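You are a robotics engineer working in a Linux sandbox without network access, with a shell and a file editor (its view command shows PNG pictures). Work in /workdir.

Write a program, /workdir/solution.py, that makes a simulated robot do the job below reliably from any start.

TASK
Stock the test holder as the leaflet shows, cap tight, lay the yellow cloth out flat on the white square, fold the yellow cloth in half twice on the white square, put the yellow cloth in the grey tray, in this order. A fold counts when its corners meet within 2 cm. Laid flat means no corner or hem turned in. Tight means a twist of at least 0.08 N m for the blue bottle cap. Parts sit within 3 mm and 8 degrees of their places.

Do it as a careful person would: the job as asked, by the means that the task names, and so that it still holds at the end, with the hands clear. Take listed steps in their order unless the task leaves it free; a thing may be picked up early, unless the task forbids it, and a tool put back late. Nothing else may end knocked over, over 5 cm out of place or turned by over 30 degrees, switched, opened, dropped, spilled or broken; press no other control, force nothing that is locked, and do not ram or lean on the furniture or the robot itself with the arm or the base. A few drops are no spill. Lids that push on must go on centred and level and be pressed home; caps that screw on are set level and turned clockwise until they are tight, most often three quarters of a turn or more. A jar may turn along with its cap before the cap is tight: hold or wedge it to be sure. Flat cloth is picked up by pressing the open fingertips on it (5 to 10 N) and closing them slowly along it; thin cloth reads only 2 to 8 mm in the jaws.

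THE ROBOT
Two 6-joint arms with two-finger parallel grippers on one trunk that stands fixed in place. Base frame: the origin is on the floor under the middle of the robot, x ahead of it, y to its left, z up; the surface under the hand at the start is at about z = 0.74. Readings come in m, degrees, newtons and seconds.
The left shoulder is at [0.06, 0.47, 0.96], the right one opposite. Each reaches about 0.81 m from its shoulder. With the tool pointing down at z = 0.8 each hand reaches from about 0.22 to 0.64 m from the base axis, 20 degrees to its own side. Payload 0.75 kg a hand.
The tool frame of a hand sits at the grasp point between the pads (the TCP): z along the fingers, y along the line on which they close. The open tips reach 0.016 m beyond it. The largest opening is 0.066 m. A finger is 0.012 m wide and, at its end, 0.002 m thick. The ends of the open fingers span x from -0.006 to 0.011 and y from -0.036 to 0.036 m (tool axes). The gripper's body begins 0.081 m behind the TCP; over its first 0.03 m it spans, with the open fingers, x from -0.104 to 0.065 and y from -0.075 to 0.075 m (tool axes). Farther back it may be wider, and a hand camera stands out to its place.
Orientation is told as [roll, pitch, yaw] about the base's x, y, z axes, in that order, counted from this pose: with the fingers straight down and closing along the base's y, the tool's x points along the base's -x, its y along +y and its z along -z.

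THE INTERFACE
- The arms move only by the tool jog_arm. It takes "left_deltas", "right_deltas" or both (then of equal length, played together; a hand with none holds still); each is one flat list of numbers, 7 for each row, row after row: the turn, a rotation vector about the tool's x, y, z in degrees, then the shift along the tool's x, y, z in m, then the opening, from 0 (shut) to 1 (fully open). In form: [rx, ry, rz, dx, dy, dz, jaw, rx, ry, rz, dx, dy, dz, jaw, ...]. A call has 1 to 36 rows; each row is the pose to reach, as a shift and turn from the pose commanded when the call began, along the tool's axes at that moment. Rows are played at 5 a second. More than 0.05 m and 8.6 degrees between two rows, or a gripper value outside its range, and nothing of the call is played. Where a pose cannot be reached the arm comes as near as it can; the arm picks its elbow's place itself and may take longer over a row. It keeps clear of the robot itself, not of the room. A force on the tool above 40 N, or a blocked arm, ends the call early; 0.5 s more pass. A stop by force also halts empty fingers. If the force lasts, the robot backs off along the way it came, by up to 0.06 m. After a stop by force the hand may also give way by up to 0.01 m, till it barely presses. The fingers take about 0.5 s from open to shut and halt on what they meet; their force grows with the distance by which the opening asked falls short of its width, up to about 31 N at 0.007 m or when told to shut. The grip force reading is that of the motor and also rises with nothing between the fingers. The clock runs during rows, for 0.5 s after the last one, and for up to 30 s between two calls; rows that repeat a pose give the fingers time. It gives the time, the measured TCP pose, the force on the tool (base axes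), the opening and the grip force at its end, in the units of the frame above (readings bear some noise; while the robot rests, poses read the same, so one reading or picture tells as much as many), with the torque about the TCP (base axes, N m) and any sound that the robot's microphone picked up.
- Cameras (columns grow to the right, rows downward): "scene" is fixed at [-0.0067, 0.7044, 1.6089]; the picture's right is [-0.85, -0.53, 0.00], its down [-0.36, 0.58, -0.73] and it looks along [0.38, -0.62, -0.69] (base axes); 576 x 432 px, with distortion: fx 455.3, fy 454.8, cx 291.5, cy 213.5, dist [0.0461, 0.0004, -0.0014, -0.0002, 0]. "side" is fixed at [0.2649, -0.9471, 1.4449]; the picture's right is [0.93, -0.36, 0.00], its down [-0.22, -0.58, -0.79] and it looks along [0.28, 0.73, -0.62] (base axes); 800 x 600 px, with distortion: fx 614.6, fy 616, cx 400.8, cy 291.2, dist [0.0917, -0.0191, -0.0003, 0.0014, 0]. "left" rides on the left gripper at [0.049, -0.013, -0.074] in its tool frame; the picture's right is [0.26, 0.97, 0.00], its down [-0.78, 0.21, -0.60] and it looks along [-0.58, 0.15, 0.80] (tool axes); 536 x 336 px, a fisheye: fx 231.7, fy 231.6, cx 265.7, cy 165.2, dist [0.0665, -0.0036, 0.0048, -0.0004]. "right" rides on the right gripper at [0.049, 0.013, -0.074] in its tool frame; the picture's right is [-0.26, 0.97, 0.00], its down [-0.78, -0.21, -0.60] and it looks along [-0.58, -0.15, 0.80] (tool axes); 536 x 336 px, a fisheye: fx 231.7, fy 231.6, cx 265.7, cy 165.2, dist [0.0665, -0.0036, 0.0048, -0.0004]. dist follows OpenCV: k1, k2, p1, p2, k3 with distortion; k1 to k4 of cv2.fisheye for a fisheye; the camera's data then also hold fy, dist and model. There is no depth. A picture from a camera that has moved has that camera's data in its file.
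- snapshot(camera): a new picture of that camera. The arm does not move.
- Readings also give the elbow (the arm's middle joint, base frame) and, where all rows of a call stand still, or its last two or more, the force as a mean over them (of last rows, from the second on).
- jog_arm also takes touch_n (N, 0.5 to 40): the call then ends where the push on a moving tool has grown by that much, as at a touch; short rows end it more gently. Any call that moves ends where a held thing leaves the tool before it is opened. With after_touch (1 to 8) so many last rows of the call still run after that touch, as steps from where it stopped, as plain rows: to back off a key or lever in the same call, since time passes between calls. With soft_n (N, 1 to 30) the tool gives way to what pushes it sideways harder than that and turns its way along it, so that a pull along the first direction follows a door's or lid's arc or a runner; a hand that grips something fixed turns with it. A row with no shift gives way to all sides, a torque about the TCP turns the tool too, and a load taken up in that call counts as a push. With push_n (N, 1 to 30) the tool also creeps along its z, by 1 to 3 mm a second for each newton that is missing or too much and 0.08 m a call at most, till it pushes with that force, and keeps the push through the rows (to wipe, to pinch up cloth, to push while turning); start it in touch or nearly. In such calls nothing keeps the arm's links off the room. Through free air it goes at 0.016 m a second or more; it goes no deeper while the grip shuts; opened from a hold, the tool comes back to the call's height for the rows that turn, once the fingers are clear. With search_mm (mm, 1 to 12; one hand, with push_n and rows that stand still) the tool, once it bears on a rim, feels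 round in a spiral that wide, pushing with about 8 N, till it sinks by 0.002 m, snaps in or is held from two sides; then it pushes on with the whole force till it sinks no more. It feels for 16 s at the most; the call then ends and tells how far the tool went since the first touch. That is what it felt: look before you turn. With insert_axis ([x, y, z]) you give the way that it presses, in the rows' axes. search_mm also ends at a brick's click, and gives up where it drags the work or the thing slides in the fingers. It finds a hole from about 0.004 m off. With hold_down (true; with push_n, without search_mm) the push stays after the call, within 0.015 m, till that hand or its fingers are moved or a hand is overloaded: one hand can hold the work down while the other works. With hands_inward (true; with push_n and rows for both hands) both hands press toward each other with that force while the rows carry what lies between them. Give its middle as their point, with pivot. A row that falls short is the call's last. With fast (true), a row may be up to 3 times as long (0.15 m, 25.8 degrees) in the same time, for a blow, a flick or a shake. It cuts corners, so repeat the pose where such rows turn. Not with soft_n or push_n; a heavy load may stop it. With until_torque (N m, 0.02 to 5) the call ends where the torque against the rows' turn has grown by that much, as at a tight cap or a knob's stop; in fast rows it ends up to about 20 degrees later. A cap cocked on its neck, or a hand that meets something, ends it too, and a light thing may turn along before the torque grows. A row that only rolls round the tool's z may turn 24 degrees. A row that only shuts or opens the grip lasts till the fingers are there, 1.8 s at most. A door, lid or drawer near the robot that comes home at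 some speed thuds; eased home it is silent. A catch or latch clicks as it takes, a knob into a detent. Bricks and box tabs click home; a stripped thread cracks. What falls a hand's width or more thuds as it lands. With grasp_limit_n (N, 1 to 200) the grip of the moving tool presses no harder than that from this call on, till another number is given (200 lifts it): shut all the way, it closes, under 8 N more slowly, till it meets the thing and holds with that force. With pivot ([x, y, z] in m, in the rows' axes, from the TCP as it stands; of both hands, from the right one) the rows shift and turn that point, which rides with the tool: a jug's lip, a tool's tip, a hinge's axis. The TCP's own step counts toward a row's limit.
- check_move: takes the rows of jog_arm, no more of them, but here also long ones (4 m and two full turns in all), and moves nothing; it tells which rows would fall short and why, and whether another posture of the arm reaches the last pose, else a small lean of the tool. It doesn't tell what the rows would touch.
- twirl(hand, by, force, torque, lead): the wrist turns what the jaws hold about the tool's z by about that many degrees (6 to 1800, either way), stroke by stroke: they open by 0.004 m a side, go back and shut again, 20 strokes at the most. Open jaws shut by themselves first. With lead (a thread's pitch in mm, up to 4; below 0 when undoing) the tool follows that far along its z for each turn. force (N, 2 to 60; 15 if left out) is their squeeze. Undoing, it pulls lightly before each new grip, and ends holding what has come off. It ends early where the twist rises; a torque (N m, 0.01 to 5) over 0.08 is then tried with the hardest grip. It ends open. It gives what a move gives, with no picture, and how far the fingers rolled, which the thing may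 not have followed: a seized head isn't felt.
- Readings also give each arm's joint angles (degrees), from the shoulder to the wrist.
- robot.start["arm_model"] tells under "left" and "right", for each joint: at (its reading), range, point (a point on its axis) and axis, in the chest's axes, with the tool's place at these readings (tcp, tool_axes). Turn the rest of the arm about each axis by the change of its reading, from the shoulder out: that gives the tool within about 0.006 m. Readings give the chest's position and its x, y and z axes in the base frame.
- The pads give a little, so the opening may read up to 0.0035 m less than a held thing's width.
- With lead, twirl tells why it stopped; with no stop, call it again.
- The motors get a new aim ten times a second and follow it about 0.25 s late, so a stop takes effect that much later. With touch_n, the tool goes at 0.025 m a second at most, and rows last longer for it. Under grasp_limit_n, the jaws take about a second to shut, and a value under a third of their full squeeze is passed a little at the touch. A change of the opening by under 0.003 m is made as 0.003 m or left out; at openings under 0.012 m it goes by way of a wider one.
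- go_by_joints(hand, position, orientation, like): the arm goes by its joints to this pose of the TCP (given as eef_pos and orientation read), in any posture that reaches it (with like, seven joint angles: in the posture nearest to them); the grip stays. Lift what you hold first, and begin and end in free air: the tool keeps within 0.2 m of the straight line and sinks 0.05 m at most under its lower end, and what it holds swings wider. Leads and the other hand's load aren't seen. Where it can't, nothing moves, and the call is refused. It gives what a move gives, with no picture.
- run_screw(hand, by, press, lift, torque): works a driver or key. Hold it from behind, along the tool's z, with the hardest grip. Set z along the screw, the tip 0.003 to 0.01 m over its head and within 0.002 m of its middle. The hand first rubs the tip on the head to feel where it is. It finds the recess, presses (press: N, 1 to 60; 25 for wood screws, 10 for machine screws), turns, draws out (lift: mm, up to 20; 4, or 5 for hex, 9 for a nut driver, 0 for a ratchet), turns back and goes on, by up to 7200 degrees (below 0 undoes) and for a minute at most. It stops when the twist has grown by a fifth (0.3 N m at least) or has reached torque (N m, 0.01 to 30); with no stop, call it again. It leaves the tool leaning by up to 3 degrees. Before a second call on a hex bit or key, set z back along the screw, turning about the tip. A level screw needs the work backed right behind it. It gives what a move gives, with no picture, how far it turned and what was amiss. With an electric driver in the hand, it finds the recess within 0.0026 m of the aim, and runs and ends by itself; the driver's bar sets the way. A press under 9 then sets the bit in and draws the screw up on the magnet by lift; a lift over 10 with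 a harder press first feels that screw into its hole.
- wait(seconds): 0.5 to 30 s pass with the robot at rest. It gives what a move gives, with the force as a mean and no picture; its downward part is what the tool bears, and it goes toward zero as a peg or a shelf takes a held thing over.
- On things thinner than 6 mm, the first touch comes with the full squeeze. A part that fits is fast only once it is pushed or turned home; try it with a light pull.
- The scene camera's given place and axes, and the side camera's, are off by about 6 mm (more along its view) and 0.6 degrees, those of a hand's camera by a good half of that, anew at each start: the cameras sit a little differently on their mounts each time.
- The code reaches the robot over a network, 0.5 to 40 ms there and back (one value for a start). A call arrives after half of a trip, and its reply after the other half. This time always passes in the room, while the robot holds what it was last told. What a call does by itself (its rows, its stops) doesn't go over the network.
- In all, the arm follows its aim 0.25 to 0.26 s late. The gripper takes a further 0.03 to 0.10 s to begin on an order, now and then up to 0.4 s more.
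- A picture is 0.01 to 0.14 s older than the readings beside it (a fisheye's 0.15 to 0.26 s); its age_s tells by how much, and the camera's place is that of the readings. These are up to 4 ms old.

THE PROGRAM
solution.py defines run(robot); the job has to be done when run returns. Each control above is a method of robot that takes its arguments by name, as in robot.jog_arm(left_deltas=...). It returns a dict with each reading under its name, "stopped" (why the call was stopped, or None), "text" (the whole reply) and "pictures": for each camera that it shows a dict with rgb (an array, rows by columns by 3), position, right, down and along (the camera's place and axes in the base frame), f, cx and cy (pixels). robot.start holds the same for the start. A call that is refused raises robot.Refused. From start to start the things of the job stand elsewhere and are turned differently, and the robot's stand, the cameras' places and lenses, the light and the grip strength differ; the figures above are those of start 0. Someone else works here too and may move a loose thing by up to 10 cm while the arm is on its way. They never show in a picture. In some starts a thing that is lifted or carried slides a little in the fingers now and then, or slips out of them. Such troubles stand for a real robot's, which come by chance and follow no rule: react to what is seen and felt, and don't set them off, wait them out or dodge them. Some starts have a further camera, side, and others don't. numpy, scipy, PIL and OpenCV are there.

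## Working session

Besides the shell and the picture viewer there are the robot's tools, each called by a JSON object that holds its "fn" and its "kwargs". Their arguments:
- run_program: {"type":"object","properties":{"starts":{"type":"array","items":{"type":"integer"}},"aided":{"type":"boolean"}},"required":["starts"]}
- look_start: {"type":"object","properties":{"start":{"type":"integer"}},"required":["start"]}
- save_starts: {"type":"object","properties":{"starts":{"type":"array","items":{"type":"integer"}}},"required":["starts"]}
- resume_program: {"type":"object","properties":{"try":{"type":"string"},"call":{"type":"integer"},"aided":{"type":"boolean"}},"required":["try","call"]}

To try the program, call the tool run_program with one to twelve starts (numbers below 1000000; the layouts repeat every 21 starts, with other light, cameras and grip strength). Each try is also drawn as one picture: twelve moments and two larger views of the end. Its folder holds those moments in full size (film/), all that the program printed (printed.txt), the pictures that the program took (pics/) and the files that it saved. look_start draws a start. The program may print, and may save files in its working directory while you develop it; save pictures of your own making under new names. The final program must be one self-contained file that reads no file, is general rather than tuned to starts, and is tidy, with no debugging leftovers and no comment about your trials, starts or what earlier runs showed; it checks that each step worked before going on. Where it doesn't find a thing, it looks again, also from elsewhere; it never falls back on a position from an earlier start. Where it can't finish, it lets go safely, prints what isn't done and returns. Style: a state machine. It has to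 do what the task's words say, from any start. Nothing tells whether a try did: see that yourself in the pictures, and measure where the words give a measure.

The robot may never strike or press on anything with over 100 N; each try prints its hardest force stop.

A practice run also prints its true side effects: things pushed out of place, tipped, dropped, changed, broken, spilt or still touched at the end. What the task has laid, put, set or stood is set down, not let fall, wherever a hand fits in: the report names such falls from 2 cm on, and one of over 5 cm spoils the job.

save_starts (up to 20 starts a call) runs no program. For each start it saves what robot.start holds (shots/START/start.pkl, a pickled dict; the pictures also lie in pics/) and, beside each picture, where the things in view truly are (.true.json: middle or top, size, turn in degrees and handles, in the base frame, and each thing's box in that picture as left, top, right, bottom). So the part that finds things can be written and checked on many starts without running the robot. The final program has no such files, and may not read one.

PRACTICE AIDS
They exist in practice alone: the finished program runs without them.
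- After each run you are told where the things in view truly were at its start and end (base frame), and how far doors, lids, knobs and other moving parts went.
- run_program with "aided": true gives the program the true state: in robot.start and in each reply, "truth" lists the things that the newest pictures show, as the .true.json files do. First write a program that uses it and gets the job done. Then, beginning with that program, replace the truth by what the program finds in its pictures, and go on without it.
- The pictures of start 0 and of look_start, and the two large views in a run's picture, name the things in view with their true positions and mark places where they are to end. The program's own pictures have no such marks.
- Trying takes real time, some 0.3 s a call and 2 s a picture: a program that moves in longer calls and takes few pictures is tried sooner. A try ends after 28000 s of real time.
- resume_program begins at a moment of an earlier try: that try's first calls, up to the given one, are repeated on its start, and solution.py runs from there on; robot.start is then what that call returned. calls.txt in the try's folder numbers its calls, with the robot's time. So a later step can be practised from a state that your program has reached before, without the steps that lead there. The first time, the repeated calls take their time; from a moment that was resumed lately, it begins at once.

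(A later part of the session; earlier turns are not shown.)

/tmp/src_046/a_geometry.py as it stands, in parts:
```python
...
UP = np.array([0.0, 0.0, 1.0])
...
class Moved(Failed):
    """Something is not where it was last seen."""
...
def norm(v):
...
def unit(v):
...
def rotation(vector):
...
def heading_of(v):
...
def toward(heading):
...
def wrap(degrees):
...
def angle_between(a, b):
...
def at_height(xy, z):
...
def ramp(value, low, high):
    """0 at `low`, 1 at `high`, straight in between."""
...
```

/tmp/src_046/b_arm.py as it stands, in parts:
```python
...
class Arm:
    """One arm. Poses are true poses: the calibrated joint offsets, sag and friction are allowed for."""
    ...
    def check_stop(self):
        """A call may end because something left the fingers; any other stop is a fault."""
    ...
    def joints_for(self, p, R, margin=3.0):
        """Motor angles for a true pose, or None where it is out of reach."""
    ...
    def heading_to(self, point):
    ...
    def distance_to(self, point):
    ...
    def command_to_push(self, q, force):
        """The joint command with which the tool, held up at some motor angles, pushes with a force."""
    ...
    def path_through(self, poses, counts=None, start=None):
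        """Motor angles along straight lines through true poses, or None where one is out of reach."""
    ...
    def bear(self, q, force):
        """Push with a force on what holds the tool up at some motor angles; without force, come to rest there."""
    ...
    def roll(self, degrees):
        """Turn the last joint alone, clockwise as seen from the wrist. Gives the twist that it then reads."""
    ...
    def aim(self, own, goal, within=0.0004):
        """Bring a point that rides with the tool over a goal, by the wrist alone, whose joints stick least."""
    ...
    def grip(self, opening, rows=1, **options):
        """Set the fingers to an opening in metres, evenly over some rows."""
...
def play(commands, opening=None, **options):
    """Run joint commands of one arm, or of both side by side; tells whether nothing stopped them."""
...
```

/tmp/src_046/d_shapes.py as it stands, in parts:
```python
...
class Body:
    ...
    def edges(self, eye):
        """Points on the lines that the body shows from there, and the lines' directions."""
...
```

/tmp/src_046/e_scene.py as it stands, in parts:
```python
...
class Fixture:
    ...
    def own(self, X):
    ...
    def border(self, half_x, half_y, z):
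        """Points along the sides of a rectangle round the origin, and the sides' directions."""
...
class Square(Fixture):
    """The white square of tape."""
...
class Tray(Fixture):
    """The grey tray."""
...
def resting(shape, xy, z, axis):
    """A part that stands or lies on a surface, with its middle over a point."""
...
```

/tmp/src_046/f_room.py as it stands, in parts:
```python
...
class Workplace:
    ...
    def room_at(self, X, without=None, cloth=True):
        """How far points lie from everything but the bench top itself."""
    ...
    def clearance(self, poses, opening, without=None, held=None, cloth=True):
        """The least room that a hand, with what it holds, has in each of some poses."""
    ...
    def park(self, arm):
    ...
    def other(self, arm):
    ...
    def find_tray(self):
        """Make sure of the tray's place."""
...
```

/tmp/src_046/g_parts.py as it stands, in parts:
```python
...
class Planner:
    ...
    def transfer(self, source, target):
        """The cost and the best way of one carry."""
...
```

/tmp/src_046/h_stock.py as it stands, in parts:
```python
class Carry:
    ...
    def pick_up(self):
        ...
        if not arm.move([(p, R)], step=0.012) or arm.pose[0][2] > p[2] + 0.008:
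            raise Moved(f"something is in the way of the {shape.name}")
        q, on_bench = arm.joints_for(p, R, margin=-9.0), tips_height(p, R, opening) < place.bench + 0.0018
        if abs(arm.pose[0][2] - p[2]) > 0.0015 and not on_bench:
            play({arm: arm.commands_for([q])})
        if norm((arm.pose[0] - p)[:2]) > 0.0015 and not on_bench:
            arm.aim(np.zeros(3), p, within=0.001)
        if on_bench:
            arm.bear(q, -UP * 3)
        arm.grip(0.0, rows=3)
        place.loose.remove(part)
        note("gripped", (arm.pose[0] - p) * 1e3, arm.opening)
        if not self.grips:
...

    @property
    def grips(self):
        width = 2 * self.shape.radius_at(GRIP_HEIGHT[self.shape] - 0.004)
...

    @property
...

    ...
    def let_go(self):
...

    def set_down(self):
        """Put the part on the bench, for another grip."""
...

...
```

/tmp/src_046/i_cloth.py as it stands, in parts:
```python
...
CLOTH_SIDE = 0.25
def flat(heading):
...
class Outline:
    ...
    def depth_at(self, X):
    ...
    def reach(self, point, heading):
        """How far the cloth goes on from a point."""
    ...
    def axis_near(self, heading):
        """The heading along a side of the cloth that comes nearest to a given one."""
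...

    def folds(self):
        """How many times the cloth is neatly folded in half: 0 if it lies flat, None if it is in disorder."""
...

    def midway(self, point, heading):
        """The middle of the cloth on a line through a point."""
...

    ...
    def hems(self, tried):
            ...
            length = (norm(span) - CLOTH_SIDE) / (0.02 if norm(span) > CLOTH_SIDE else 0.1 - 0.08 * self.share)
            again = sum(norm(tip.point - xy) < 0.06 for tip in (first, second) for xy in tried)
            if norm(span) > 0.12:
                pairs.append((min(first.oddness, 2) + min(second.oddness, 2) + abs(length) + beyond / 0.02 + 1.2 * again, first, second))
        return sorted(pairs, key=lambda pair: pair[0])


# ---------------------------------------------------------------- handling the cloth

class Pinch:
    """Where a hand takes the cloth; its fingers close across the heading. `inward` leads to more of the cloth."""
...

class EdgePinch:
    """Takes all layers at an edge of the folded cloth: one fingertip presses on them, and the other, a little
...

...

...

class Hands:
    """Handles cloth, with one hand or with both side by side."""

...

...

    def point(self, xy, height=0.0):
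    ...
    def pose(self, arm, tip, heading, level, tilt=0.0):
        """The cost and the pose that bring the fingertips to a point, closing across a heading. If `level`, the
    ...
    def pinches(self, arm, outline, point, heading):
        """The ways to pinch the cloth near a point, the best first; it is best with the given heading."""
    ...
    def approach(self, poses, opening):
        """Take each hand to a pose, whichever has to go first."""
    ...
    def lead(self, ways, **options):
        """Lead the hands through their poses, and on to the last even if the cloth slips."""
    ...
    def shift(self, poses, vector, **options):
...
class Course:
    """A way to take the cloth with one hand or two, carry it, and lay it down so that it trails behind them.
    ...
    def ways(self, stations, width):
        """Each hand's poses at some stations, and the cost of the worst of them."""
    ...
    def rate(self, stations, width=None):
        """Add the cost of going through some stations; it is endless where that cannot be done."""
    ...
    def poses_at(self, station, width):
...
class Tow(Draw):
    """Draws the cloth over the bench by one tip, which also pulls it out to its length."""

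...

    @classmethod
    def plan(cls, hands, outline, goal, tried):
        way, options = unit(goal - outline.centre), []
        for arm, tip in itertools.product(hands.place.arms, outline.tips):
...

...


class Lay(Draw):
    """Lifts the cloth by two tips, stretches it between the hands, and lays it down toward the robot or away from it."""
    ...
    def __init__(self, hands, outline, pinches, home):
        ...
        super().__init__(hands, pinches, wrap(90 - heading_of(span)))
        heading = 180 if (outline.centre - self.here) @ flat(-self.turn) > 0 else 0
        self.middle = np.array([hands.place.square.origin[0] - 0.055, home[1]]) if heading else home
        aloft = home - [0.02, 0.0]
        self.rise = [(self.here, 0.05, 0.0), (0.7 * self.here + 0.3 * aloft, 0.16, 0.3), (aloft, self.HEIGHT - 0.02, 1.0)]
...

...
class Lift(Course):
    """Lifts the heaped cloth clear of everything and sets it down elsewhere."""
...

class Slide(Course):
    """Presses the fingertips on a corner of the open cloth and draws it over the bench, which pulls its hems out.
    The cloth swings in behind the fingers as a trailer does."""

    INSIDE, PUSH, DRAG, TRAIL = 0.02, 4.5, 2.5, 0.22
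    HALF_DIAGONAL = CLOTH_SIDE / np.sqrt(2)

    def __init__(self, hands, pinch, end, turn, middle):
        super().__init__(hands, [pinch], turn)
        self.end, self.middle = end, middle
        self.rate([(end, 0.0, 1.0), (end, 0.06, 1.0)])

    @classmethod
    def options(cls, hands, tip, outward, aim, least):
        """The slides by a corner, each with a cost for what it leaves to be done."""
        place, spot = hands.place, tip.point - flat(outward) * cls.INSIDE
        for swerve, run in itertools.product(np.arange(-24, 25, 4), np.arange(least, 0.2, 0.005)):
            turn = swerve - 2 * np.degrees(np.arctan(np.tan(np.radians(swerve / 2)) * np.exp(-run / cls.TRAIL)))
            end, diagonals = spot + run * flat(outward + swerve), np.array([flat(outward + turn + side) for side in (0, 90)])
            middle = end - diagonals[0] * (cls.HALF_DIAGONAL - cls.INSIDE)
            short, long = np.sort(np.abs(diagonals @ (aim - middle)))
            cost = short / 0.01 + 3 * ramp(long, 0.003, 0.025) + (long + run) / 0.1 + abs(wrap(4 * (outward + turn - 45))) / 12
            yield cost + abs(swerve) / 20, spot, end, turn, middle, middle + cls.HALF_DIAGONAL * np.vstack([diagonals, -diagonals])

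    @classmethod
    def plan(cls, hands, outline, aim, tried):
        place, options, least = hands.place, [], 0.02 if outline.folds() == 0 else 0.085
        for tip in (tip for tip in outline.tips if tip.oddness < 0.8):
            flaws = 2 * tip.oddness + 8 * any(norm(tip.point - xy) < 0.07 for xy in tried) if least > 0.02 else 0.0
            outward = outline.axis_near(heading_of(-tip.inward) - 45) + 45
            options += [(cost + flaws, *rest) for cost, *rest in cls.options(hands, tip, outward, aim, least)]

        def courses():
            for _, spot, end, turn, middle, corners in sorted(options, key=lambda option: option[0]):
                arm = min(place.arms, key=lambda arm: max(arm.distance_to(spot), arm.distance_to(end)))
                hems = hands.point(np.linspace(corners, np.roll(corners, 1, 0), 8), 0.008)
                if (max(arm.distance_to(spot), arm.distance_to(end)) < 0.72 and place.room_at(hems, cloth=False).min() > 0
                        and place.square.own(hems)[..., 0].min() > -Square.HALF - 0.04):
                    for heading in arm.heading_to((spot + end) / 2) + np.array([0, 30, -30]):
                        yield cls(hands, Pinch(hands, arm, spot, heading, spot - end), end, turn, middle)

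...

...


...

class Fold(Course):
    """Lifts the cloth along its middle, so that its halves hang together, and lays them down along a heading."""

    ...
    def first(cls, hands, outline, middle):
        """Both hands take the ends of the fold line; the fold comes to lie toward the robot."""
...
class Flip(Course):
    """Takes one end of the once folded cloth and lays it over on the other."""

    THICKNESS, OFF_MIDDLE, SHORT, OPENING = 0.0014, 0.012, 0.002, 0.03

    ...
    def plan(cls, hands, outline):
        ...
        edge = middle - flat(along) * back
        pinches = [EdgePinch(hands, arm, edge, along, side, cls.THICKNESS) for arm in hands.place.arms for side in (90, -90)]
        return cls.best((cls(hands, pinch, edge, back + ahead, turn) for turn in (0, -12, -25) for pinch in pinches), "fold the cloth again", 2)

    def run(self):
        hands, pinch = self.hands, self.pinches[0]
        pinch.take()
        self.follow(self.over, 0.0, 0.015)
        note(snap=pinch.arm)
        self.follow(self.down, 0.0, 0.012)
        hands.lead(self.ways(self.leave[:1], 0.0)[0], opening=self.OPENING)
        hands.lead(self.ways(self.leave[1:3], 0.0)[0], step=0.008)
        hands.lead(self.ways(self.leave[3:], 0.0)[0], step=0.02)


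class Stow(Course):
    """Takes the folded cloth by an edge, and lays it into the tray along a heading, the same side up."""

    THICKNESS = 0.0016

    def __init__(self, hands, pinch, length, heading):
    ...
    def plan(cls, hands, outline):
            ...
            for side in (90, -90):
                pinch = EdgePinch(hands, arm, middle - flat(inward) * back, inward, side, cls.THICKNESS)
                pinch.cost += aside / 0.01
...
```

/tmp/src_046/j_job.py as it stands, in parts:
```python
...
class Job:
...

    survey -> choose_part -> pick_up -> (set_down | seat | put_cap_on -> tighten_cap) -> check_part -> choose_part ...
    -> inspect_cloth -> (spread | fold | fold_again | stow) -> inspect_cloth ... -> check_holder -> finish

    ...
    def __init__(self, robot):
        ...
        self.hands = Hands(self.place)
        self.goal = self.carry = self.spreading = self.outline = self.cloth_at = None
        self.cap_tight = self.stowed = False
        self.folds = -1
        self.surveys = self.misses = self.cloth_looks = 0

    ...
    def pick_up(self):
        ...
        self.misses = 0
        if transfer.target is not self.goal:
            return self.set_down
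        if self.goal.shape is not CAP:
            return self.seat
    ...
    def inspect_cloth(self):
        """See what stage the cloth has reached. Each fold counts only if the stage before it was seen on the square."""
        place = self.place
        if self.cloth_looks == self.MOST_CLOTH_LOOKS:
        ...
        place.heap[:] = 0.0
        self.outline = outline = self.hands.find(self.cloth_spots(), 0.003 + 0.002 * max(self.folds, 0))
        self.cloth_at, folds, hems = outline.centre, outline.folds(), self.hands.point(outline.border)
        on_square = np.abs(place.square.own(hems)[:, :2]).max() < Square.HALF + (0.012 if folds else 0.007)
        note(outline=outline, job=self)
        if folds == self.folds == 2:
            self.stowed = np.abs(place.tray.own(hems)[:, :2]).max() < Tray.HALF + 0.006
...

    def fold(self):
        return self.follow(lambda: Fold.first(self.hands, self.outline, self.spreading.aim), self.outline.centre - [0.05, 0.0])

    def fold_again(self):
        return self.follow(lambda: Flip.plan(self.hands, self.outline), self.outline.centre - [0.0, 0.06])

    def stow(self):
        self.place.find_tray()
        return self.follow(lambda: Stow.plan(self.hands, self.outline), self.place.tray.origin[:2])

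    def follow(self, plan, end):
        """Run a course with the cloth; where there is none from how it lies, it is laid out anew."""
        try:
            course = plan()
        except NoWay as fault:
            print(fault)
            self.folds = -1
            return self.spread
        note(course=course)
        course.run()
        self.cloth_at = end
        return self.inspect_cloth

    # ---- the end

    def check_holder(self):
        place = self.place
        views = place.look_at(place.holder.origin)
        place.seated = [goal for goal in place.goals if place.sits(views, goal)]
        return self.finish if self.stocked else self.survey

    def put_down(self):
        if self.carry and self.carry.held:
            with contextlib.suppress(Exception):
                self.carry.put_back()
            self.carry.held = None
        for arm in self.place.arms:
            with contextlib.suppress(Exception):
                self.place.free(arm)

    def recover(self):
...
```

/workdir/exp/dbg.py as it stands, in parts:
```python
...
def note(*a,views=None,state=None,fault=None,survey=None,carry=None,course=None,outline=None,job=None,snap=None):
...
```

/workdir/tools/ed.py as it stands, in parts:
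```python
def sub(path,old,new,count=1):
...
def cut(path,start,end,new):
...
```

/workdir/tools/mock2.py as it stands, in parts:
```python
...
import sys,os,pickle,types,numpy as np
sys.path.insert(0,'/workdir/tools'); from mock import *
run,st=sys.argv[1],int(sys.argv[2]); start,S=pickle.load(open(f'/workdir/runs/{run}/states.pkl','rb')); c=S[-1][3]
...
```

```bash
cd /workdir; cat > /tmp/e47.py <<'E'
import sys; sys.path.insert(0,'/workdir/tools')
from ed import *
F='i_cloth.py'
cut(F,'    def folds(self):','    def midway(','''    def lies_flat(self, lenient):
        """Whether four whole hems show, skewed or not. If lenient, the very tip of a corner may stand up."""
        corners = np.array([self.border[np.argmax(self.border @ flat(self.axis_near(0) + turn))] for turn in (45, 135, 225, 315)])
        hems, depths = norm(corners - np.roll(corners, 1, 0)), self.depth_at(np.linspace(corners, np.roll(corners, 1, 0), 30)[2:-2])
        shortest, bulge = (0.2325, 0.017) if lenient else (0.239, 0.0125)
        return self.share > 1.0 and hems.min() > shortest and -0.015 < depths.min() and depths.max() < bulge

    def folds(self, lenient):
        """How many times the cloth is neatly folded in half: 0 if it lies flat, None if it is in disorder."""
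        widths = np.array([self.widths(self.axis_near(0) + turn) for turn in (0, 90)])
        halved = widths.mean(1) < 0.75 * CLOTH_SIDE
        if not halved.any():
            return 0 if self.lies_flat(lenient) else None
        least, most = np.where(halved, 0.113, 0.238), np.where(halved, 0.141 if halved.all() else 0.137, 0.27)
        return int(halved.sum()) if np.all((least < widths.min(1)) & (widths.max(1) < most)) and self.gaps.max() < 0.017 else None

''')
sub(F,'''            again = sum(norm(tip.point - xy) < 0.06 for tip in (first, second) for xy in tried)
''','''            again = sum(norm(tip.point - xy) < 0.06 for tip in (first, second) for xy in tried) * (0.3 + 0.9 * ramp(self.share, 0.9, 0.7))
''')
sub(F,'beyond / 0.02 + 1.2 * again,','beyond / 0.02 + again,')
sub(F,'''# ---------------------------------------------------------------- handling the cloth
''','''class Overlap:
    """Where the once folded cloth lay when it was folded again, which tells how far its upper half misses the lower."""

    BACK, ROUNDING = 0.04, 0.005

    def __init__(self, before):
        self.along = along = before.axis_near(-90)
        middle = before.midway(before.centre, along + 90)
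        self.length = before.reach(middle, along) + before.reach(middle, along + 180)
        self.end = middle + flat(along) * before.reach(middle, along)
        self.point = self.end - flat(along) * self.BACK + flat(along + 90) * 0.03
        self.edges = self.reaches(before)
        self.edges[2] = self.length / 2 - self.ROUNDING - self.edges[0]

    def reaches(self, outline):
        return np.array([outline.reach(self.point, self.along + turn) for turn in (0, 90, 180, 270)])

    def miss(self, after):
        """A half that lies too far shows beyond the old edge; one that lies short leaves the fold half as far behind."""
        ahead, left, back, right = self.reaches(after) - self.edges
        note("edges", np.array([ahead, left, back, right]) * 1e3)
        return flat(self.along) * (ahead if ahead > 0.004 else min(-2 * back, 0.0)) + flat(self.along + 90) * (max(left, 0) - max(right, 0))


# ---------------------------------------------------------------- handling the cloth
''')
cut(F,'class EdgePinch:','class Hands:','''class Straddle:
    """One fingertip presses on a spot of the folded cloth, while the other, lower by a drop, moves toward it or away."""

    MOST_TILT = 14.0

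    def __init__(self, hands, arm, spot, inward, side, drop, span):
        self.hands, self.arm, self.spot, self.inward, self.drop, self.span = hands, arm, spot, toward(inward), drop, span
        self.heading, self.sense, self.middle = inward + side, -np.sign(side), hands.point(spot, abs(drop) / 2)
        self.cost, self.shut = hands.pose(arm, self.middle, self.heading, True, self.tilt_at(0.0))
        self.pose = self.shut and self.pose_at(span)
        if self.pose and (arm.joints_for(*self.pose, margin=1.0) is None
                          or hands.place.clearance([self.pose], span, cloth=False)[0] < 0.004):
            self.cost, self.pose = np.inf, None

    def tilt_at(self, opening):
        return self.sense * np.clip(np.degrees(np.arctan2(self.drop, opening + 0.002)), -self.MOST_TILT, self.MOST_TILT)

    def pose_at(self, opening):
        (p, R), T = self.shut, rotation(toward(self.heading) * np.radians(self.tilt_at(opening) - self.tilt_at(0.0)))
        return self.middle + T @ (p - self.middle) - self.inward * opening / 2, T @ R

    def push_at(self, opening, force):
        return self.arm.command_to_push(self.arm.joints_for(*self.pose_at(opening), margin=-9.0), force)

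    def scrape_to(self, goal, force):
        """Open or shut the fingers slowly, pushing with a force."""
        arm = self.arm
        while True:
            openings = np.r_[np.linspace(arm.opening, goal, 2 + int(abs(goal - arm.opening) / 0.004))[1:], goal]
            if play({arm: [self.push_at(opening, force) for opening in openings]}, goal):
                return
            arm.check_stop()
            arm.jaw = arm.opening / arm.MAX_OPENING


class EdgePinch(Straddle):
    """Takes all layers at an edge: the outer fingertip scrapes over the bench and pushes them up into a ridge."""

    OUTSIDE, INSIDE, PUSH, DRAG = 0.005, 0.04, 6.5, 2.5

    def __init__(self, hands, arm, edge, inward, side, drop):
        super().__init__(hands, arm, edge + flat(inward) * self.INSIDE, inward, side, drop, self.OUTSIDE + self.INSIDE)

    def take(self):
        hands, arm = self.hands, self.arm
        hands.place.park(hands.place.other(arm))
        hands.approach({arm: (self.pose[0] + UP * 0.06, self.pose[1])}, self.span)
        hands.shift({arm: self.pose}, UP * 0.004, step=0.015)
        play({arm: [self.push_at(self.span, -UP * self.PUSH)]})
        self.scrape_to(0.0, self.inward * self.DRAG - UP * self.PUSH)
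        arm.grip(0.0, rows=2)
        note("shut", (hands.tip(arm) - at_height(self.spot, hands.place.bench)) * 1e3, arm.opening, arm.squeeze)


class Stroke(Straddle):
    """Smooths a pinched edge out: one fingertip holds the layers down, and the other brushes over them to the edge."""

    START, RISE, PUSH = 0.004, 0.007, 4.0

    @classmethod
    def plan(cls, hands, edge, heading):
        strokes = [cls(hands, arm, edge - flat(heading + change) * Arm.MAX_OPENING, heading + change + 180, side, -cls.RISE, Arm.MAX_OPENING)
                   for change in (0, 10, -10, 20, -20) for arm in hands.place.arms for side in (90, -90)]
        for stroke in strokes:
            stroke.cost += angle_between(stroke.inward, -toward(heading)) / 10 + 2 * norm(stroke.arm.pose[0] - stroke.middle)
        return Course.best((stroke for stroke in strokes if stroke.pose and stroke.arm.path_through(stroke.way_in(), start=stroke.pose)),
                           "smooth the cloth", 20)

    def way_in(self):
        p, R = self.pose_at(self.START)
        return [(p + self.inward * back + UP * height, R) for back, height in ((0.03, 0.06), (0.03, 0.018), (0.0, 0.011), (0.0, 0.0))]

    def run(self):
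        hands, arm, way = self.hands, self.arm, self.way_in()
        hands.place.park(hands.place.other(arm))
        hands.approach({arm: way[0]}, self.START)
        hands.lead({arm: way[1:]}, step=0.012)
        play({arm: [self.push_at(self.START, -UP * self.PUSH)]})
        note("pressed", (hands.tip(arm) - hands.point(self.spot)) * 1e3)
        self.scrape_to(self.span, -UP * self.PUSH)
        note("stroked", (hands.tip(arm) - hands.point(self.spot) + self.inward * self.span / 2) * 1e3)
        hands.shift({arm: self.pose}, UP * 0.055 + self.inward * 0.01, step=0.02)


''')
cut(F,'class Slide(Course):','class Fold(Course):','''class Slide(Course):
    """Presses the shut fingertips on the cloth and draws it along, or only its upper half if it is folded."""

    INSIDE, PUSH, DRAG, TRAIL = 0.02, 3.5, 3.0, 0.22
    HALF_DIAGONAL = CLOTH_SIDE / np.sqrt(2)

    def __init__(self, hands, pinch, end, turn=0.0, middle=None):
        super().__init__(hands, [pinch], turn)
        self.end, self.middle = end, middle
        self.rate([(end, 0.0, 1.0), (end, 0.06, 1.0)])

    @classmethod
    def between(cls, hands, spot, end, *outcome):
        arm = min(hands.place.arms, key=lambda arm: max(arm.distance_to(spot), arm.distance_to(end)))
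        for heading in arm.heading_to((spot + end) / 2) + np.array([0, 30, -30]):
            yield cls(hands, Pinch(hands, arm, spot, heading, spot - end), end, *outcome)

    @classmethod
    def options(cls, tip, outward, aim, least):
        """The slides by a corner, each with a cost for what it leaves to be done. The cloth swings in as a trailer does."""
        spot = tip.point - flat(outward) * cls.INSIDE
        for swerve, run in itertools.product(np.arange(-24, 25, 4), np.arange(least, 0.2, 0.005)):
            turn = swerve - 2 * np.degrees(np.arctan(np.tan(np.radians(swerve / 2)) * np.exp(-run / cls.TRAIL)))
            end, diagonals = spot + run * flat(outward + swerve), np.array([flat(outward + turn + side) for side in (0, 90)])
            middle = end - diagonals[0] * (cls.HALF_DIAGONAL - cls.INSIDE)
            short, long = np.sort(np.abs(diagonals @ (aim - middle)))
            cost = short / 0.01 + 3 * ramp(long, 0.003, 0.025) + (long + run) / 0.1 + abs(wrap(4 * (outward + turn - 45))) / 12
            yield cost + abs(swerve) / 20, spot, end, turn, middle, middle + cls.HALF_DIAGONAL * np.vstack([diagonals, -diagonals])

    @classmethod
    def by_corner(cls, hands, outline, aim, lies_flat):
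        """Bring the open cloth toward an aim; if it is not flat yet, far enough to pull its hems out."""
        place, options = hands.place, []
        for tip in (tip for tip in outline.tips if tip.oddness < 0.8):
            outward = outline.axis_near(heading_of(-tip.inward) - 45) + 45
            options += [(cost + 2 * tip.oddness * (not lies_flat), *rest) for cost, *rest in cls.options(tip, outward, aim, 0.015 if lies_flat else 0.07)]

        def courses():
            for _, spot, end, turn, middle, corners in sorted(options, key=lambda option: option[0]):
                hems = hands.point(np.linspace(corners, np.roll(corners, 1, 0), 8), 0.008)
                if (any(max(arm.distance_to(spot), arm.distance_to(end)) < 0.72 for arm in place.arms)
                        and place.room_at(hems, cloth=False).min() > 0 and place.square.own(hems)[..., 0].min() > -Square.HALF - 0.04):
                    yield from cls.between(hands, spot, end, turn, middle)

        return cls.best(itertools.islice(courses(), 90), "slide the cloth", 1)

    def run(self):
        hands, pinch = self.hands, self.pinches[0]
        arm, force, beyond = pinch.arm, -UP * self.PUSH - pinch.inward * self.DRAG, np.zeros(3)
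        hands.place.park(hands.place.other(arm))
        hands.approach({arm: (pinch.pose[0] + UP * 0.05, pinch.pose[1])}, 0.004)
        hands.shift({arm: pinch.pose}, UP * 0.003, step=0.015)
        arm.bear(arm.joints_for(*pinch.pose, margin=-9.0), -UP * self.PUSH)
        note("pressed", (hands.tip(arm) - hands.point(pinch.spot)) * 1e3)
        for _ in range(4):
            hands.shift(self.poses_at((self.end, 0.0, 1.0), 0.0), beyond, step=0.01, force=force)
            short = at_height(self.end - hands.tip(arm)[:2], 0.0)
            note("short", short * 1e3)
            if -short @ pinch.inward < 0.003:
                break
            beyond = beyond + short
        hands.lead(self.ways([(self.end, 0.02, 1.0), (self.end, 0.06, 1.0)], 0.0)[0], step=0.025)


class Spreading:
    """Chooses the steps that lead to a flat cloth on the square. It is opened up at a home where both hands reach
    it well, and slid from there to its aim."""

    def __init__(self, hands):
        self.hands, self.tried = hands, []
        self.steps = self.slides = 0
        self.was_flat = False
        square = hands.place.square.origin[:2]
        for share in np.linspace(0, 1, 5):
            self.aim = square - [0.02 * share, 0.006 + 0.016 * share]
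            if hands.pose(hands.place.arms[1], hands.point(self.aim - [0.0, 0.1]), 90, True)[1]:
                break
        self.home = np.array([min(square[0] + 0.015, 0.45), min(self.aim[1] - 0.06, 0.04)])

    @property
    def lenient(self):
        """A corner's tip that keeps standing up after many steps, or that a slide has raised, is let be."""
        return self.steps > 6 or self.was_flat

    def slide(self, outline, lies_flat):
        if outline.share > 0.8 and abs(outline.axis_near(0)) < 25 and self.slides < (6 if lies_flat else 1):
            with contextlib.suppress(NoWay):
                return Slide.by_corner(self.hands, outline, self.aim, lies_flat)

    def lay(self, outline):
        """The likeliest way to lay the cloth out by one of its hems; toward the robot is better than away from it."""
        best = np.inf, None
        for cost, *tips in outline.hems(self.tried)[:5] if norm(outline.centre - self.home) < 0.13 or outline.share > 0.6 else ():
            if cost > min(best[0] - 1, 7):
                break
            with contextlib.suppress(Failed):
                lay = Lay.plan(self.hands, outline, tips, self.home)
                best = min(best, (cost + 0.4 * lay.cost + 1.8 * lay.away * ramp(outline.share, 0.4, 0.7), lay), key=lambda option: option[0])
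        return best[1]

    def fetch(self, outline):
        """A way to bring the cloth home: it is lifted off the tray, or drawn over the bench."""
        middle = self.home if norm(outline.centre - self.home) > 0.05 else self.home + [0.0, 0.08]
        if np.abs(self.hands.place.tray.own(self.hands.point(outline.centre))[:2]).max() < Tray.HALF + 0.03:
            return Lift.plan(self.hands, outline, middle)
        return Tow.plan(self.hands, outline, middle, self.tried)

    def step(self, outline):
        """Do the next step. Gives where the cloth should then be."""
        lies_flat = outline.lies_flat(self.lenient)
        course = lies_flat and self.slide(outline, True) or self.lay(outline)
        if not course or isinstance(course, Lay) and course.away:
            course = self.slide(outline, lies_flat) or course or self.fetch(outline)
        note(course=course)
        self.slides = self.slides + 1 if isinstance(course, Slide) else 0
        self.steps, self.was_flat = self.steps + 1, lies_flat and self.slides > 0
        self.tried += [pinch.spot for pinch in course.pinches]
        course.run()
        self.tried = [self.hands.tip(pinch.arm)[:2] for pinch in course.pinches]
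        return course.middle


''')
sub(F,'''        heading = 180 if (outline.centre - self.here) @ flat(-self.turn) > 0 else 0
        self.middle = np.array([hands.place.square.origin[0] - 0.055, home[1]]) if heading else home
''','''        self.away = (outline.centre - self.here) @ flat(-self.turn) < 0
        heading, self.middle = (0, home) if self.away else (180, np.array([hands.place.square.origin[0] - 0.055, home[1]]))
''')
cut(F,'    THICKNESS, OFF_MIDDLE, SHORT, OPENING','    @classmethod\n    def plan(cls, hands, outline):\n        along = outline.axis_near(-90)','''    DROP, OFF_MIDDLE, SHORT = 0.0014, 0.012, 0.0

    def __init__(self, hands, pinch, edge, length):
        super().__init__(hands, [pinch], 0.0)
        end = length - pinch.INSIDE - self.SHORT

        def stations(*rows):
            return [(edge + pinch.inward[:2] * run, height, 0.0, tilt * pinch.sense) for run, height, tilt in rows]

        self.over = stations((pinch.INSIDE, 0.012, 12), (pinch.INSIDE + 0.03, 0.05, 12), (length / 2, 0.068, 10))
        self.down = stations((end - 0.035, 0.048, 4), (end - 0.008, 0.022, 4), (end, 0.014, 4))
        self.leave = stations((end - 0.015, 0.02, 4), (end - 0.005, 0.07, 4))
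        self.rate(self.over + self.down + self.leave)

''')
sub(F,'side, cls.THICKNESS) for arm','side, cls.DROP) for arm')
sub(F,'(cls(hands, pinch, edge, back + ahead, turn) for turn in (0, -12, -25) for pinch in pinches)','(cls(hands, pinch, edge, back + ahead) for pinch in pinches)')
sub(F,'''        note(snap=pinch.arm)
        self.follow(self.down, 0.0, 0.012)
        hands.lead(self.ways(self.leave[:1], 0.0)[0], opening=self.OPENING)
        hands.lead(self.ways(self.leave[1:3], 0.0)[0], step=0.008)
        hands.lead(self.ways(self.leave[3:], 0.0)[0], step=0.02)
''','''        self.follow(self.down, 0.0, 0.012)
        hands.lead(self.ways(self.leave[:1], 0.0)[0], step=0.006, opening=0.06)
        hands.lead(self.ways(self.leave[1:], 0.0)[0], step=0.02)
''')
sub(F,'    THICKNESS = 0.0016\n','    DROP, ALL_LAYERS = 0.0016, 0.0045\n')
sub(F,'inward, side, cls.THICKNESS)','inward, side, cls.DROP)')
sub(F,'''        pinch.take()
        self.follow(self.rise, 0.0, 0.012)
        note(snap=pinch.arm)
''','''        pinch.take()
        self.follow(self.rise[:1], 0.0, 0.012)
        if pinch.arm.opening < self.ALL_LAYERS:
            hands.lead({pinch.arm: [(pinch.pose[0] + UP * 0.008, pinch.pose[1])]}, step=0.005, opening=pinch.span)
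            hands.shift({pinch.arm: pinch.pose}, UP * 0.06)
            raise Moved("the fingers did not get all the layers")
        self.follow(self.rise[1:], 0.0, 0.012)
''')
J='j_job.py'
sub(J,'(spread | fold | fold_again | stow) -> inspect_cloth','(spread | fold | fold_again -> smooth | match_corners | stow) -> inspect_cloth')
sub(J,'self.outline = self.cloth_at = None','self.outline = self.overlap = self.cloth_at = None')
sub(J,'self.misses = self.cloth_looks = 0','self.misses = self.nudges = self.cloth_looks = 0')
sub(J,'''0.003 + 0.002 * max(self.folds, 0))
        self.cloth_at, folds, hems = outline.centre, outline.folds(), self.hands.point(outline.border)
        on_square = np.abs(place.square.own(hems)[:, :2]).max() < Square.HALF + (0.012 if folds else 0.007)
        note(outline=outline, job=self)
''','''0.003 + 0.002 * (max(self.folds, 0) + bool(self.overlap)))
        self.cloth_at = outline.centre
        note(outline=outline, job=self)
        return self.match_corners if self.overlap else self.judge_cloth

    def judge_cloth(self):
        """Each fold counts only if the stage before it was seen on the square."""
        place, folds, hems = self.place, self.outline.folds(self.spreading.lenient), self.hands.point(self.outline.border)
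        on_square = np.abs(place.square.own(hems)[:, :2]).max() < Square.HALF + (0.012 if folds else 0.007)
''')
sub(J,'''        """See what stage the cloth has reached. Each fold counts only if the stage before it was seen on the square."""
''','')
cut(J,'    def fold(self):','    # ---- the end','''    def fold(self):
        return self.follow(lambda: Fold.first(self.hands, self.outline, self.spreading.aim), self.outline.centre - [0.05, 0.0])

    def fold_again(self):
        self.overlap, self.nudges = Overlap(self.outline), 0
        return self.follow(lambda: Flip.plan(self.hands, self.outline), self.outline.centre - [0.0, 0.06], self.smooth)

    def smooth(self):
        overlap = self.overlap
        for aside in (Flip.OFF_MIDDLE, 0.045):
            with contextlib.suppress(NoWay):
                Stroke.plan(self.hands, overlap.end + flat(overlap.along + 90) * aside, overlap.along).run()
        return self.inspect_cloth

    def match_corners(self):
        """Slide the upper half until its corners lie on those of the lower."""
        overlap, miss = self.overlap, self.overlap.miss(self.outline)
        if self.outline.share < 0.38 and norm(miss) > 0.007 + 0.0015 * self.nudges:
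            if self.nudges < 4 and norm(miss) < 0.06:
                self.nudges += 1
                spot = overlap.point - flat(overlap.along + 90) * 0.01 + miss / 2
                return self.follow(lambda: Course.best(Slide.between(self.hands, spot, spot - miss), "match the corners", 1), self.cloth_at)
            self.folds = -1
        self.overlap = None
        return self.judge_cloth

    def stow(self):
        self.place.find_tray()
        return self.follow(lambda: Stow.plan(self.hands, self.outline), self.place.tray.origin[:2])

    def follow(self, plan, end, then=None):
        """Run a course with the cloth; where there is none from how it lies, it is laid out anew."""
        try:
            course = plan()
        except NoWay as fault:
            print(fault)
            self.folds, self.overlap = -1, None
            return self.spread
        note(course=course)
        course.run()
        self.cloth_at = end
        return then or self.inspect_cloth

''')
# the brush
H='h_stock.py'
sub(H,'''            arm.bear(q, -UP * 3)
''','''            arm.bear(arm.joints_for(p - UP * abs(R[2, 1]) * (opening / 2 - shape.radius), R, margin=-9.0), -UP * (3 + 5 * abs(R[2, 1])))
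''')
sub(H,'''    @property
    def grips(self):''','''    def way_nearer(self):
        """Where a far part is held too aslant to be lifted: a clear way to drag it toward the arm."""
        arm, body = self.arm, self.body
        if abs(arm.pose[1][2, 1]) > 0.2 and arm.distance_to(body.middle) > 0.6:
            for run, turn in itertools.product((0.08, 0.06, 0.04), (0, 25, -25, 50, -50)):
                way = toward(arm.heading_to(body.middle) + 180 + turn) * run
                poses = [(arm.pose[0] + way * share + UP * 0.002, arm.pose[1]) for share in np.linspace(0.2, 1, 5)]
                if self.place.clearance(poses, arm.opening).min() > 0.002 and arm.path_through(poses) and min(
                        self.place.room_at(body.skin + way * share).min() for share in (0.3, 0.6, 1.0)) > 0.006:
                    return way

    def drag(self, way):
        self.arm.shift(way, step=0.008)
        self.place.loose.append(resting(self.shape, self.body.middle[:2], self.place.bench, unit(at_height(self.body.axis, 0.0))))
        self.let_go()

    @property
    def grips(self):''')
sub(J,'''        if transfer.target is not self.goal:
            return self.set_down
''','''        if self.carry.way_nearer() is not None:
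            return self.drag
        if transfer.target is not self.goal:
            return self.set_down
''')
sub(J,'''    def set_down(self):''','''    def drag(self):
        self.carry.drag(self.carry.way_nearer())
        return self.survey

    def set_down(self):''')
sub(J,'(set_down | seat |','(drag | set_down | seat |')
E
python3 /tmp/e47.py && grep -n "outline.folds\|\.folds()" src/*.py exp/dbg.py tools/*.py | cut -c1-120
```

```text
src/j_job.py:151:        place, folds, hems = self.place, self.outline.folds(self.spreading.lenient), self.hands.point(s
exp/dbg.py:68:        print(len(rb.log)+D.base,rb.t,'CLOTH',O.folds(),round(O.share,2),'' if O.whole else 'PART',mm(O.ce
```

```bash
cd /workdir; ls; ls src exp tools; wc -l src/*.py; cat exp/stop.txt; cat exp/x1.py
```

```text
cal
exp
lib.py
pics
runs
shots
solution.py
src
start0
tools
view
exp:
c1.py
c10.py
c2.py
c3.py
c4.py
c5.py
c6.py
c7.py
c8.py
c9.py
c9a.py
cl0.py
dbg.py
e1.py
e2.py
e3.py
e4.py
e5.py
e6.py
old_cloth.txt
par.txt
rec.py
ses.py
stop.txt
x1.py

src:
a_geometry.py
b_arm.py
c_views.py
d_shapes.py
e_scene.py
f_room.py
g_parts.py
h_stock.py
i_cloth.py
j_job.py

tools:
build.py
calls.py
cl.py
clog.py
cv.py
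cz.py
dev.py
ed.py
ex.sh
fitkin.py
geo.py
go.sh
holds.py
holdset.py
holdset2.py
holdshow.py
holdtest.py
kin.py
mock.py
mock2.py
mont.py
nw.py
plans.py
plot.py
sfm.py
sh.py
sn.py
stiff.py
track.py
ws.py
zoom.py
   175 src/a_geometry.py
   300 src/b_arm.py
   237 src/c_views.py
   206 src/d_shapes.py
   317 src/e_scene.py
   243 src/f_room.py
   182 src/g_parts.py
   229 src/h_stock.py
   797 src/i_cloth.py
   243 src/j_job.py
  2929 total
J.surveys>=6 or S=='spread' and minutes()>32 or minutes()>41

# ---- batch experiment
ST=int(re.search(r'start(\d+)',os.getcwd()).group(1)) if 'start' in os.getcwd() else 0; T0=time.time()
CLOTH_ONLY={38:'0a',41:'1a',42:'0b',51:'1b',34:'1a',89:'0b',59:'1b',62:'0a'}; VAR={**CLOTH_ONLY,22:'1b',29:'1a',23:'1b',39:'1a'}.get(ST,'1b')
def minutes(): return (time.time()-T0)/60
if ST in CLOTH_ONLY:
    def _choose(self):
        W=self.place; W.loose=[b for b in W.loose if b.middle[1]<-0.17 or b.middle[0]>0.66]; return self.inspect_cloth
    _choose.__name__='choose_part'; Job.choose_part=_choose; Job.stocked=property(lambda s:bool(s.place.goals))
def _check(self):
    print('STOWED',round(minutes(),1)); self.folds=-1; return self.spread
_check.__name__='check_holder'; Job.check_holder=_check
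def rel(label,arms,origin,way):
    rb=D.rb; t=rb.tag; rb.tag='snap '+label
    for a in arms[::-1]: rb.snapshot(camera=a.hand)
    rb.tag=t; c=thing('yellow cloth'); a=arms[0]; H=D.job.hands
    if not c: print('    ',label,'no truth'); return
    C=np.array(c['own_corners']); n=np.array([-way[1],way[0]]); f=lambda X:mm([(X[:2]-origin)@way,(X[:2]-origin)@n,X[2]-.74])
    print('    ',label,len(rb.log),'tip',f(H.tip(a)),round(a.opening*1e3,1),'top',mm(c['top_z']-.74),'corners',*[f(x) for x in C],'max',mm(max(norm(x-y) for x in C for y in C)))
def watch(hands,arm,target):
    W=hands.place
    for d in (0.2,0.24,0.28,0.32,0.36,0.4):
        for h in (-55,-70,-90):
            p=hands.point(target+flat(h)*d,0.085); R=tool_axes(h+180,12)
            if arm.joints_for(p,R) is not None and W.clearance([(p,R)],0.066,cloth=False)[0]>0.012:
                with contextlib.suppress(Failed): W.travel(arm,(p,R),opening=0.066); return
def close_to(P,goal):
    arm=P.arm
    while not play({arm:[P.push_at(o,P.DRAG) for o in np.r_[np.linspace(arm.opening,goal,2+int(max(arm.opening-goal,0)/0.004))[1:],goal]]},goal):
        arm.check_stop(); arm.jaw=arm.opening/arm.MAX_OPENING
def take(P,see=lambda label:None,before=lambda:None):
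    hands,arm=P.hands,P.arm; hands.place.park(hands.place.other(arm))
    hands.approach({arm:(P.pose[0]+UP*0.06,P.pose[1])},P.span); before(); hands.shift({arm:P.pose},UP*0.004,step=0.015)
    play({arm:[P.push_at(P.span,0.0)]}); see('down'); close_to(P,0.026); see('26'); close_to(P,0.013); see('13')
    if VAR[0]=='0': close_to(P,0.0); arm.grip(0.0,rows=2)
    else:
        play({arm:[P.push_at(0.006,P.DRAG)]},0.0,grasp_limit_n=7); arm.grip(0.0,rows=4)
    see('shut')
def unlimit(arm): arm.grip(arm.jaw*arm.MAX_OPENING,grasp_limit_n=200)
def flip_init(self,hands,pinch,edge,length,turn):
    _flip_init(self,hands,pinch,edge,length,turn); self.edge,self.length=edge,length
_flip_init=Flip.__init__; Flip.__init__=flip_init
def flip_run(self):
    hands,P=self.hands,self.pinches[0]; arm=P.arm; other=hands.place.other(arm); way=P.inward[:2]; far=self.edge+way*self.length; n=np.array([-way[1],way[0]])
    print('   VAR',VAR,'length',mm(self.length)); see=lambda label:rel(label,[arm,other],far,way); own=lambda label:rel(label,[arm],far,way)
    take(P,own,lambda:watch(hands,other,far)); self.follow(self.over,0.0,0.015); see('over')
    end=far-way*(P.INSIDE+self.SHORT); go=lambda S,**k:hands.lead(self.ways(S,0.0)[0],**k); s=P.sense
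    if VAR[1]=='a':
        self.follow(self.down,0.0,0.012); see('landed'); go(self.leave[:1],opening=self.OPENING); see('opened'); go(self.leave[1:3],step=0.008); go(self.leave[3:],step=0.02)
    else:
        self.follow(self.down[:2]+[(end,0.015,0.0,2*s)],0.0,0.012); see('landed'); go([(end-way*0.02,0.02,0.0,2*s)],step=0.008,opening=0.06); see('opened'); go([(end-way*0.005,0.07,0.0,2*s)],step=0.02)
    unlimit(arm); see('released')
    for k,off in enumerate((0.0,0.032)):
        a=far+n*off-way*0.063
        for share in (0.0,0.5,1.0):
            S=[(a-way*0.035,0.07,0.0,0.0),(a-way*0.035,0.02,0.0,0.0),(a,0.013,0.0,0.0),(a,0.002,0.0,0.0),(a+way*0.031,0.002,share,0.0),(a+way*0.031,0.07,share,4*s)]
            if self.ways(S,0.0)[0]: break
        else: print('no stroke'); continue
        go(S[:1],opening=0.004); go(S[1:3],step=0.012); own('hover'); go(S[3:4],step=0.012); go(S[3:4],force=-UP*3.5); go(S[4:5],step=0.003,force=-UP*3.5+P.inward*1.0,opening=0.066,rest=1); own('spread'); go(S[5:],step=0.02); see(f'stroke{k}')
Flip.run=flip_run
def stow_run(self):
    hands,P=self.hands,self.pinches[0]; arm=P.arm; tray=hands.place.tray.origin[:2]
    take(P); self.follow(self.rise,0.0,0.012); rel('rise',[arm],P.spot,P.inward[:2]); self.follow(self.carry,0.0,0.025); rel('carried',[arm],tray,flat(-90)); self.follow(self.fall,0.0,0.012)
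    hands.lead(self.ways(self.leave[:1],0.0)[0],opening=0.04,rest=3); hands.lead(self.ways(self.leave[1:],0.0)[0],step=0.015); unlimit(arm); rel('left',[arm],tray,flat(-90))
Stow.run=stow_run
def fold_run(self):
    hands=self.hands; arms=hands.place.arms; see=lambda label:rel(label,arms[:1],self.here,flat(0)); print('     spots',[mm(p.spot) for p in self.pinches],'true',mm(np.array(thing('yellow cloth')['own_corners'])[:,:2]))
    hands.take(self.pinches,retry=False); print('     tips',[mm(hands.tip(a)[:2]-p.spot) for a,p in zip(arms,self.pinches)]); self.follow(self.rise,self.width+0.004,0.02); see('hang'); self.follow(self.fall,self.width+0.004,0.018); see('landed')
    hands.lead(self.ways(self.leave[:1],self.width+0.004)[0],opening=0.02); hands.lead(self.ways(self.leave[1:],self.width+0.004)[0],step=0.012); see('left')
Fold.run=fold_run
```

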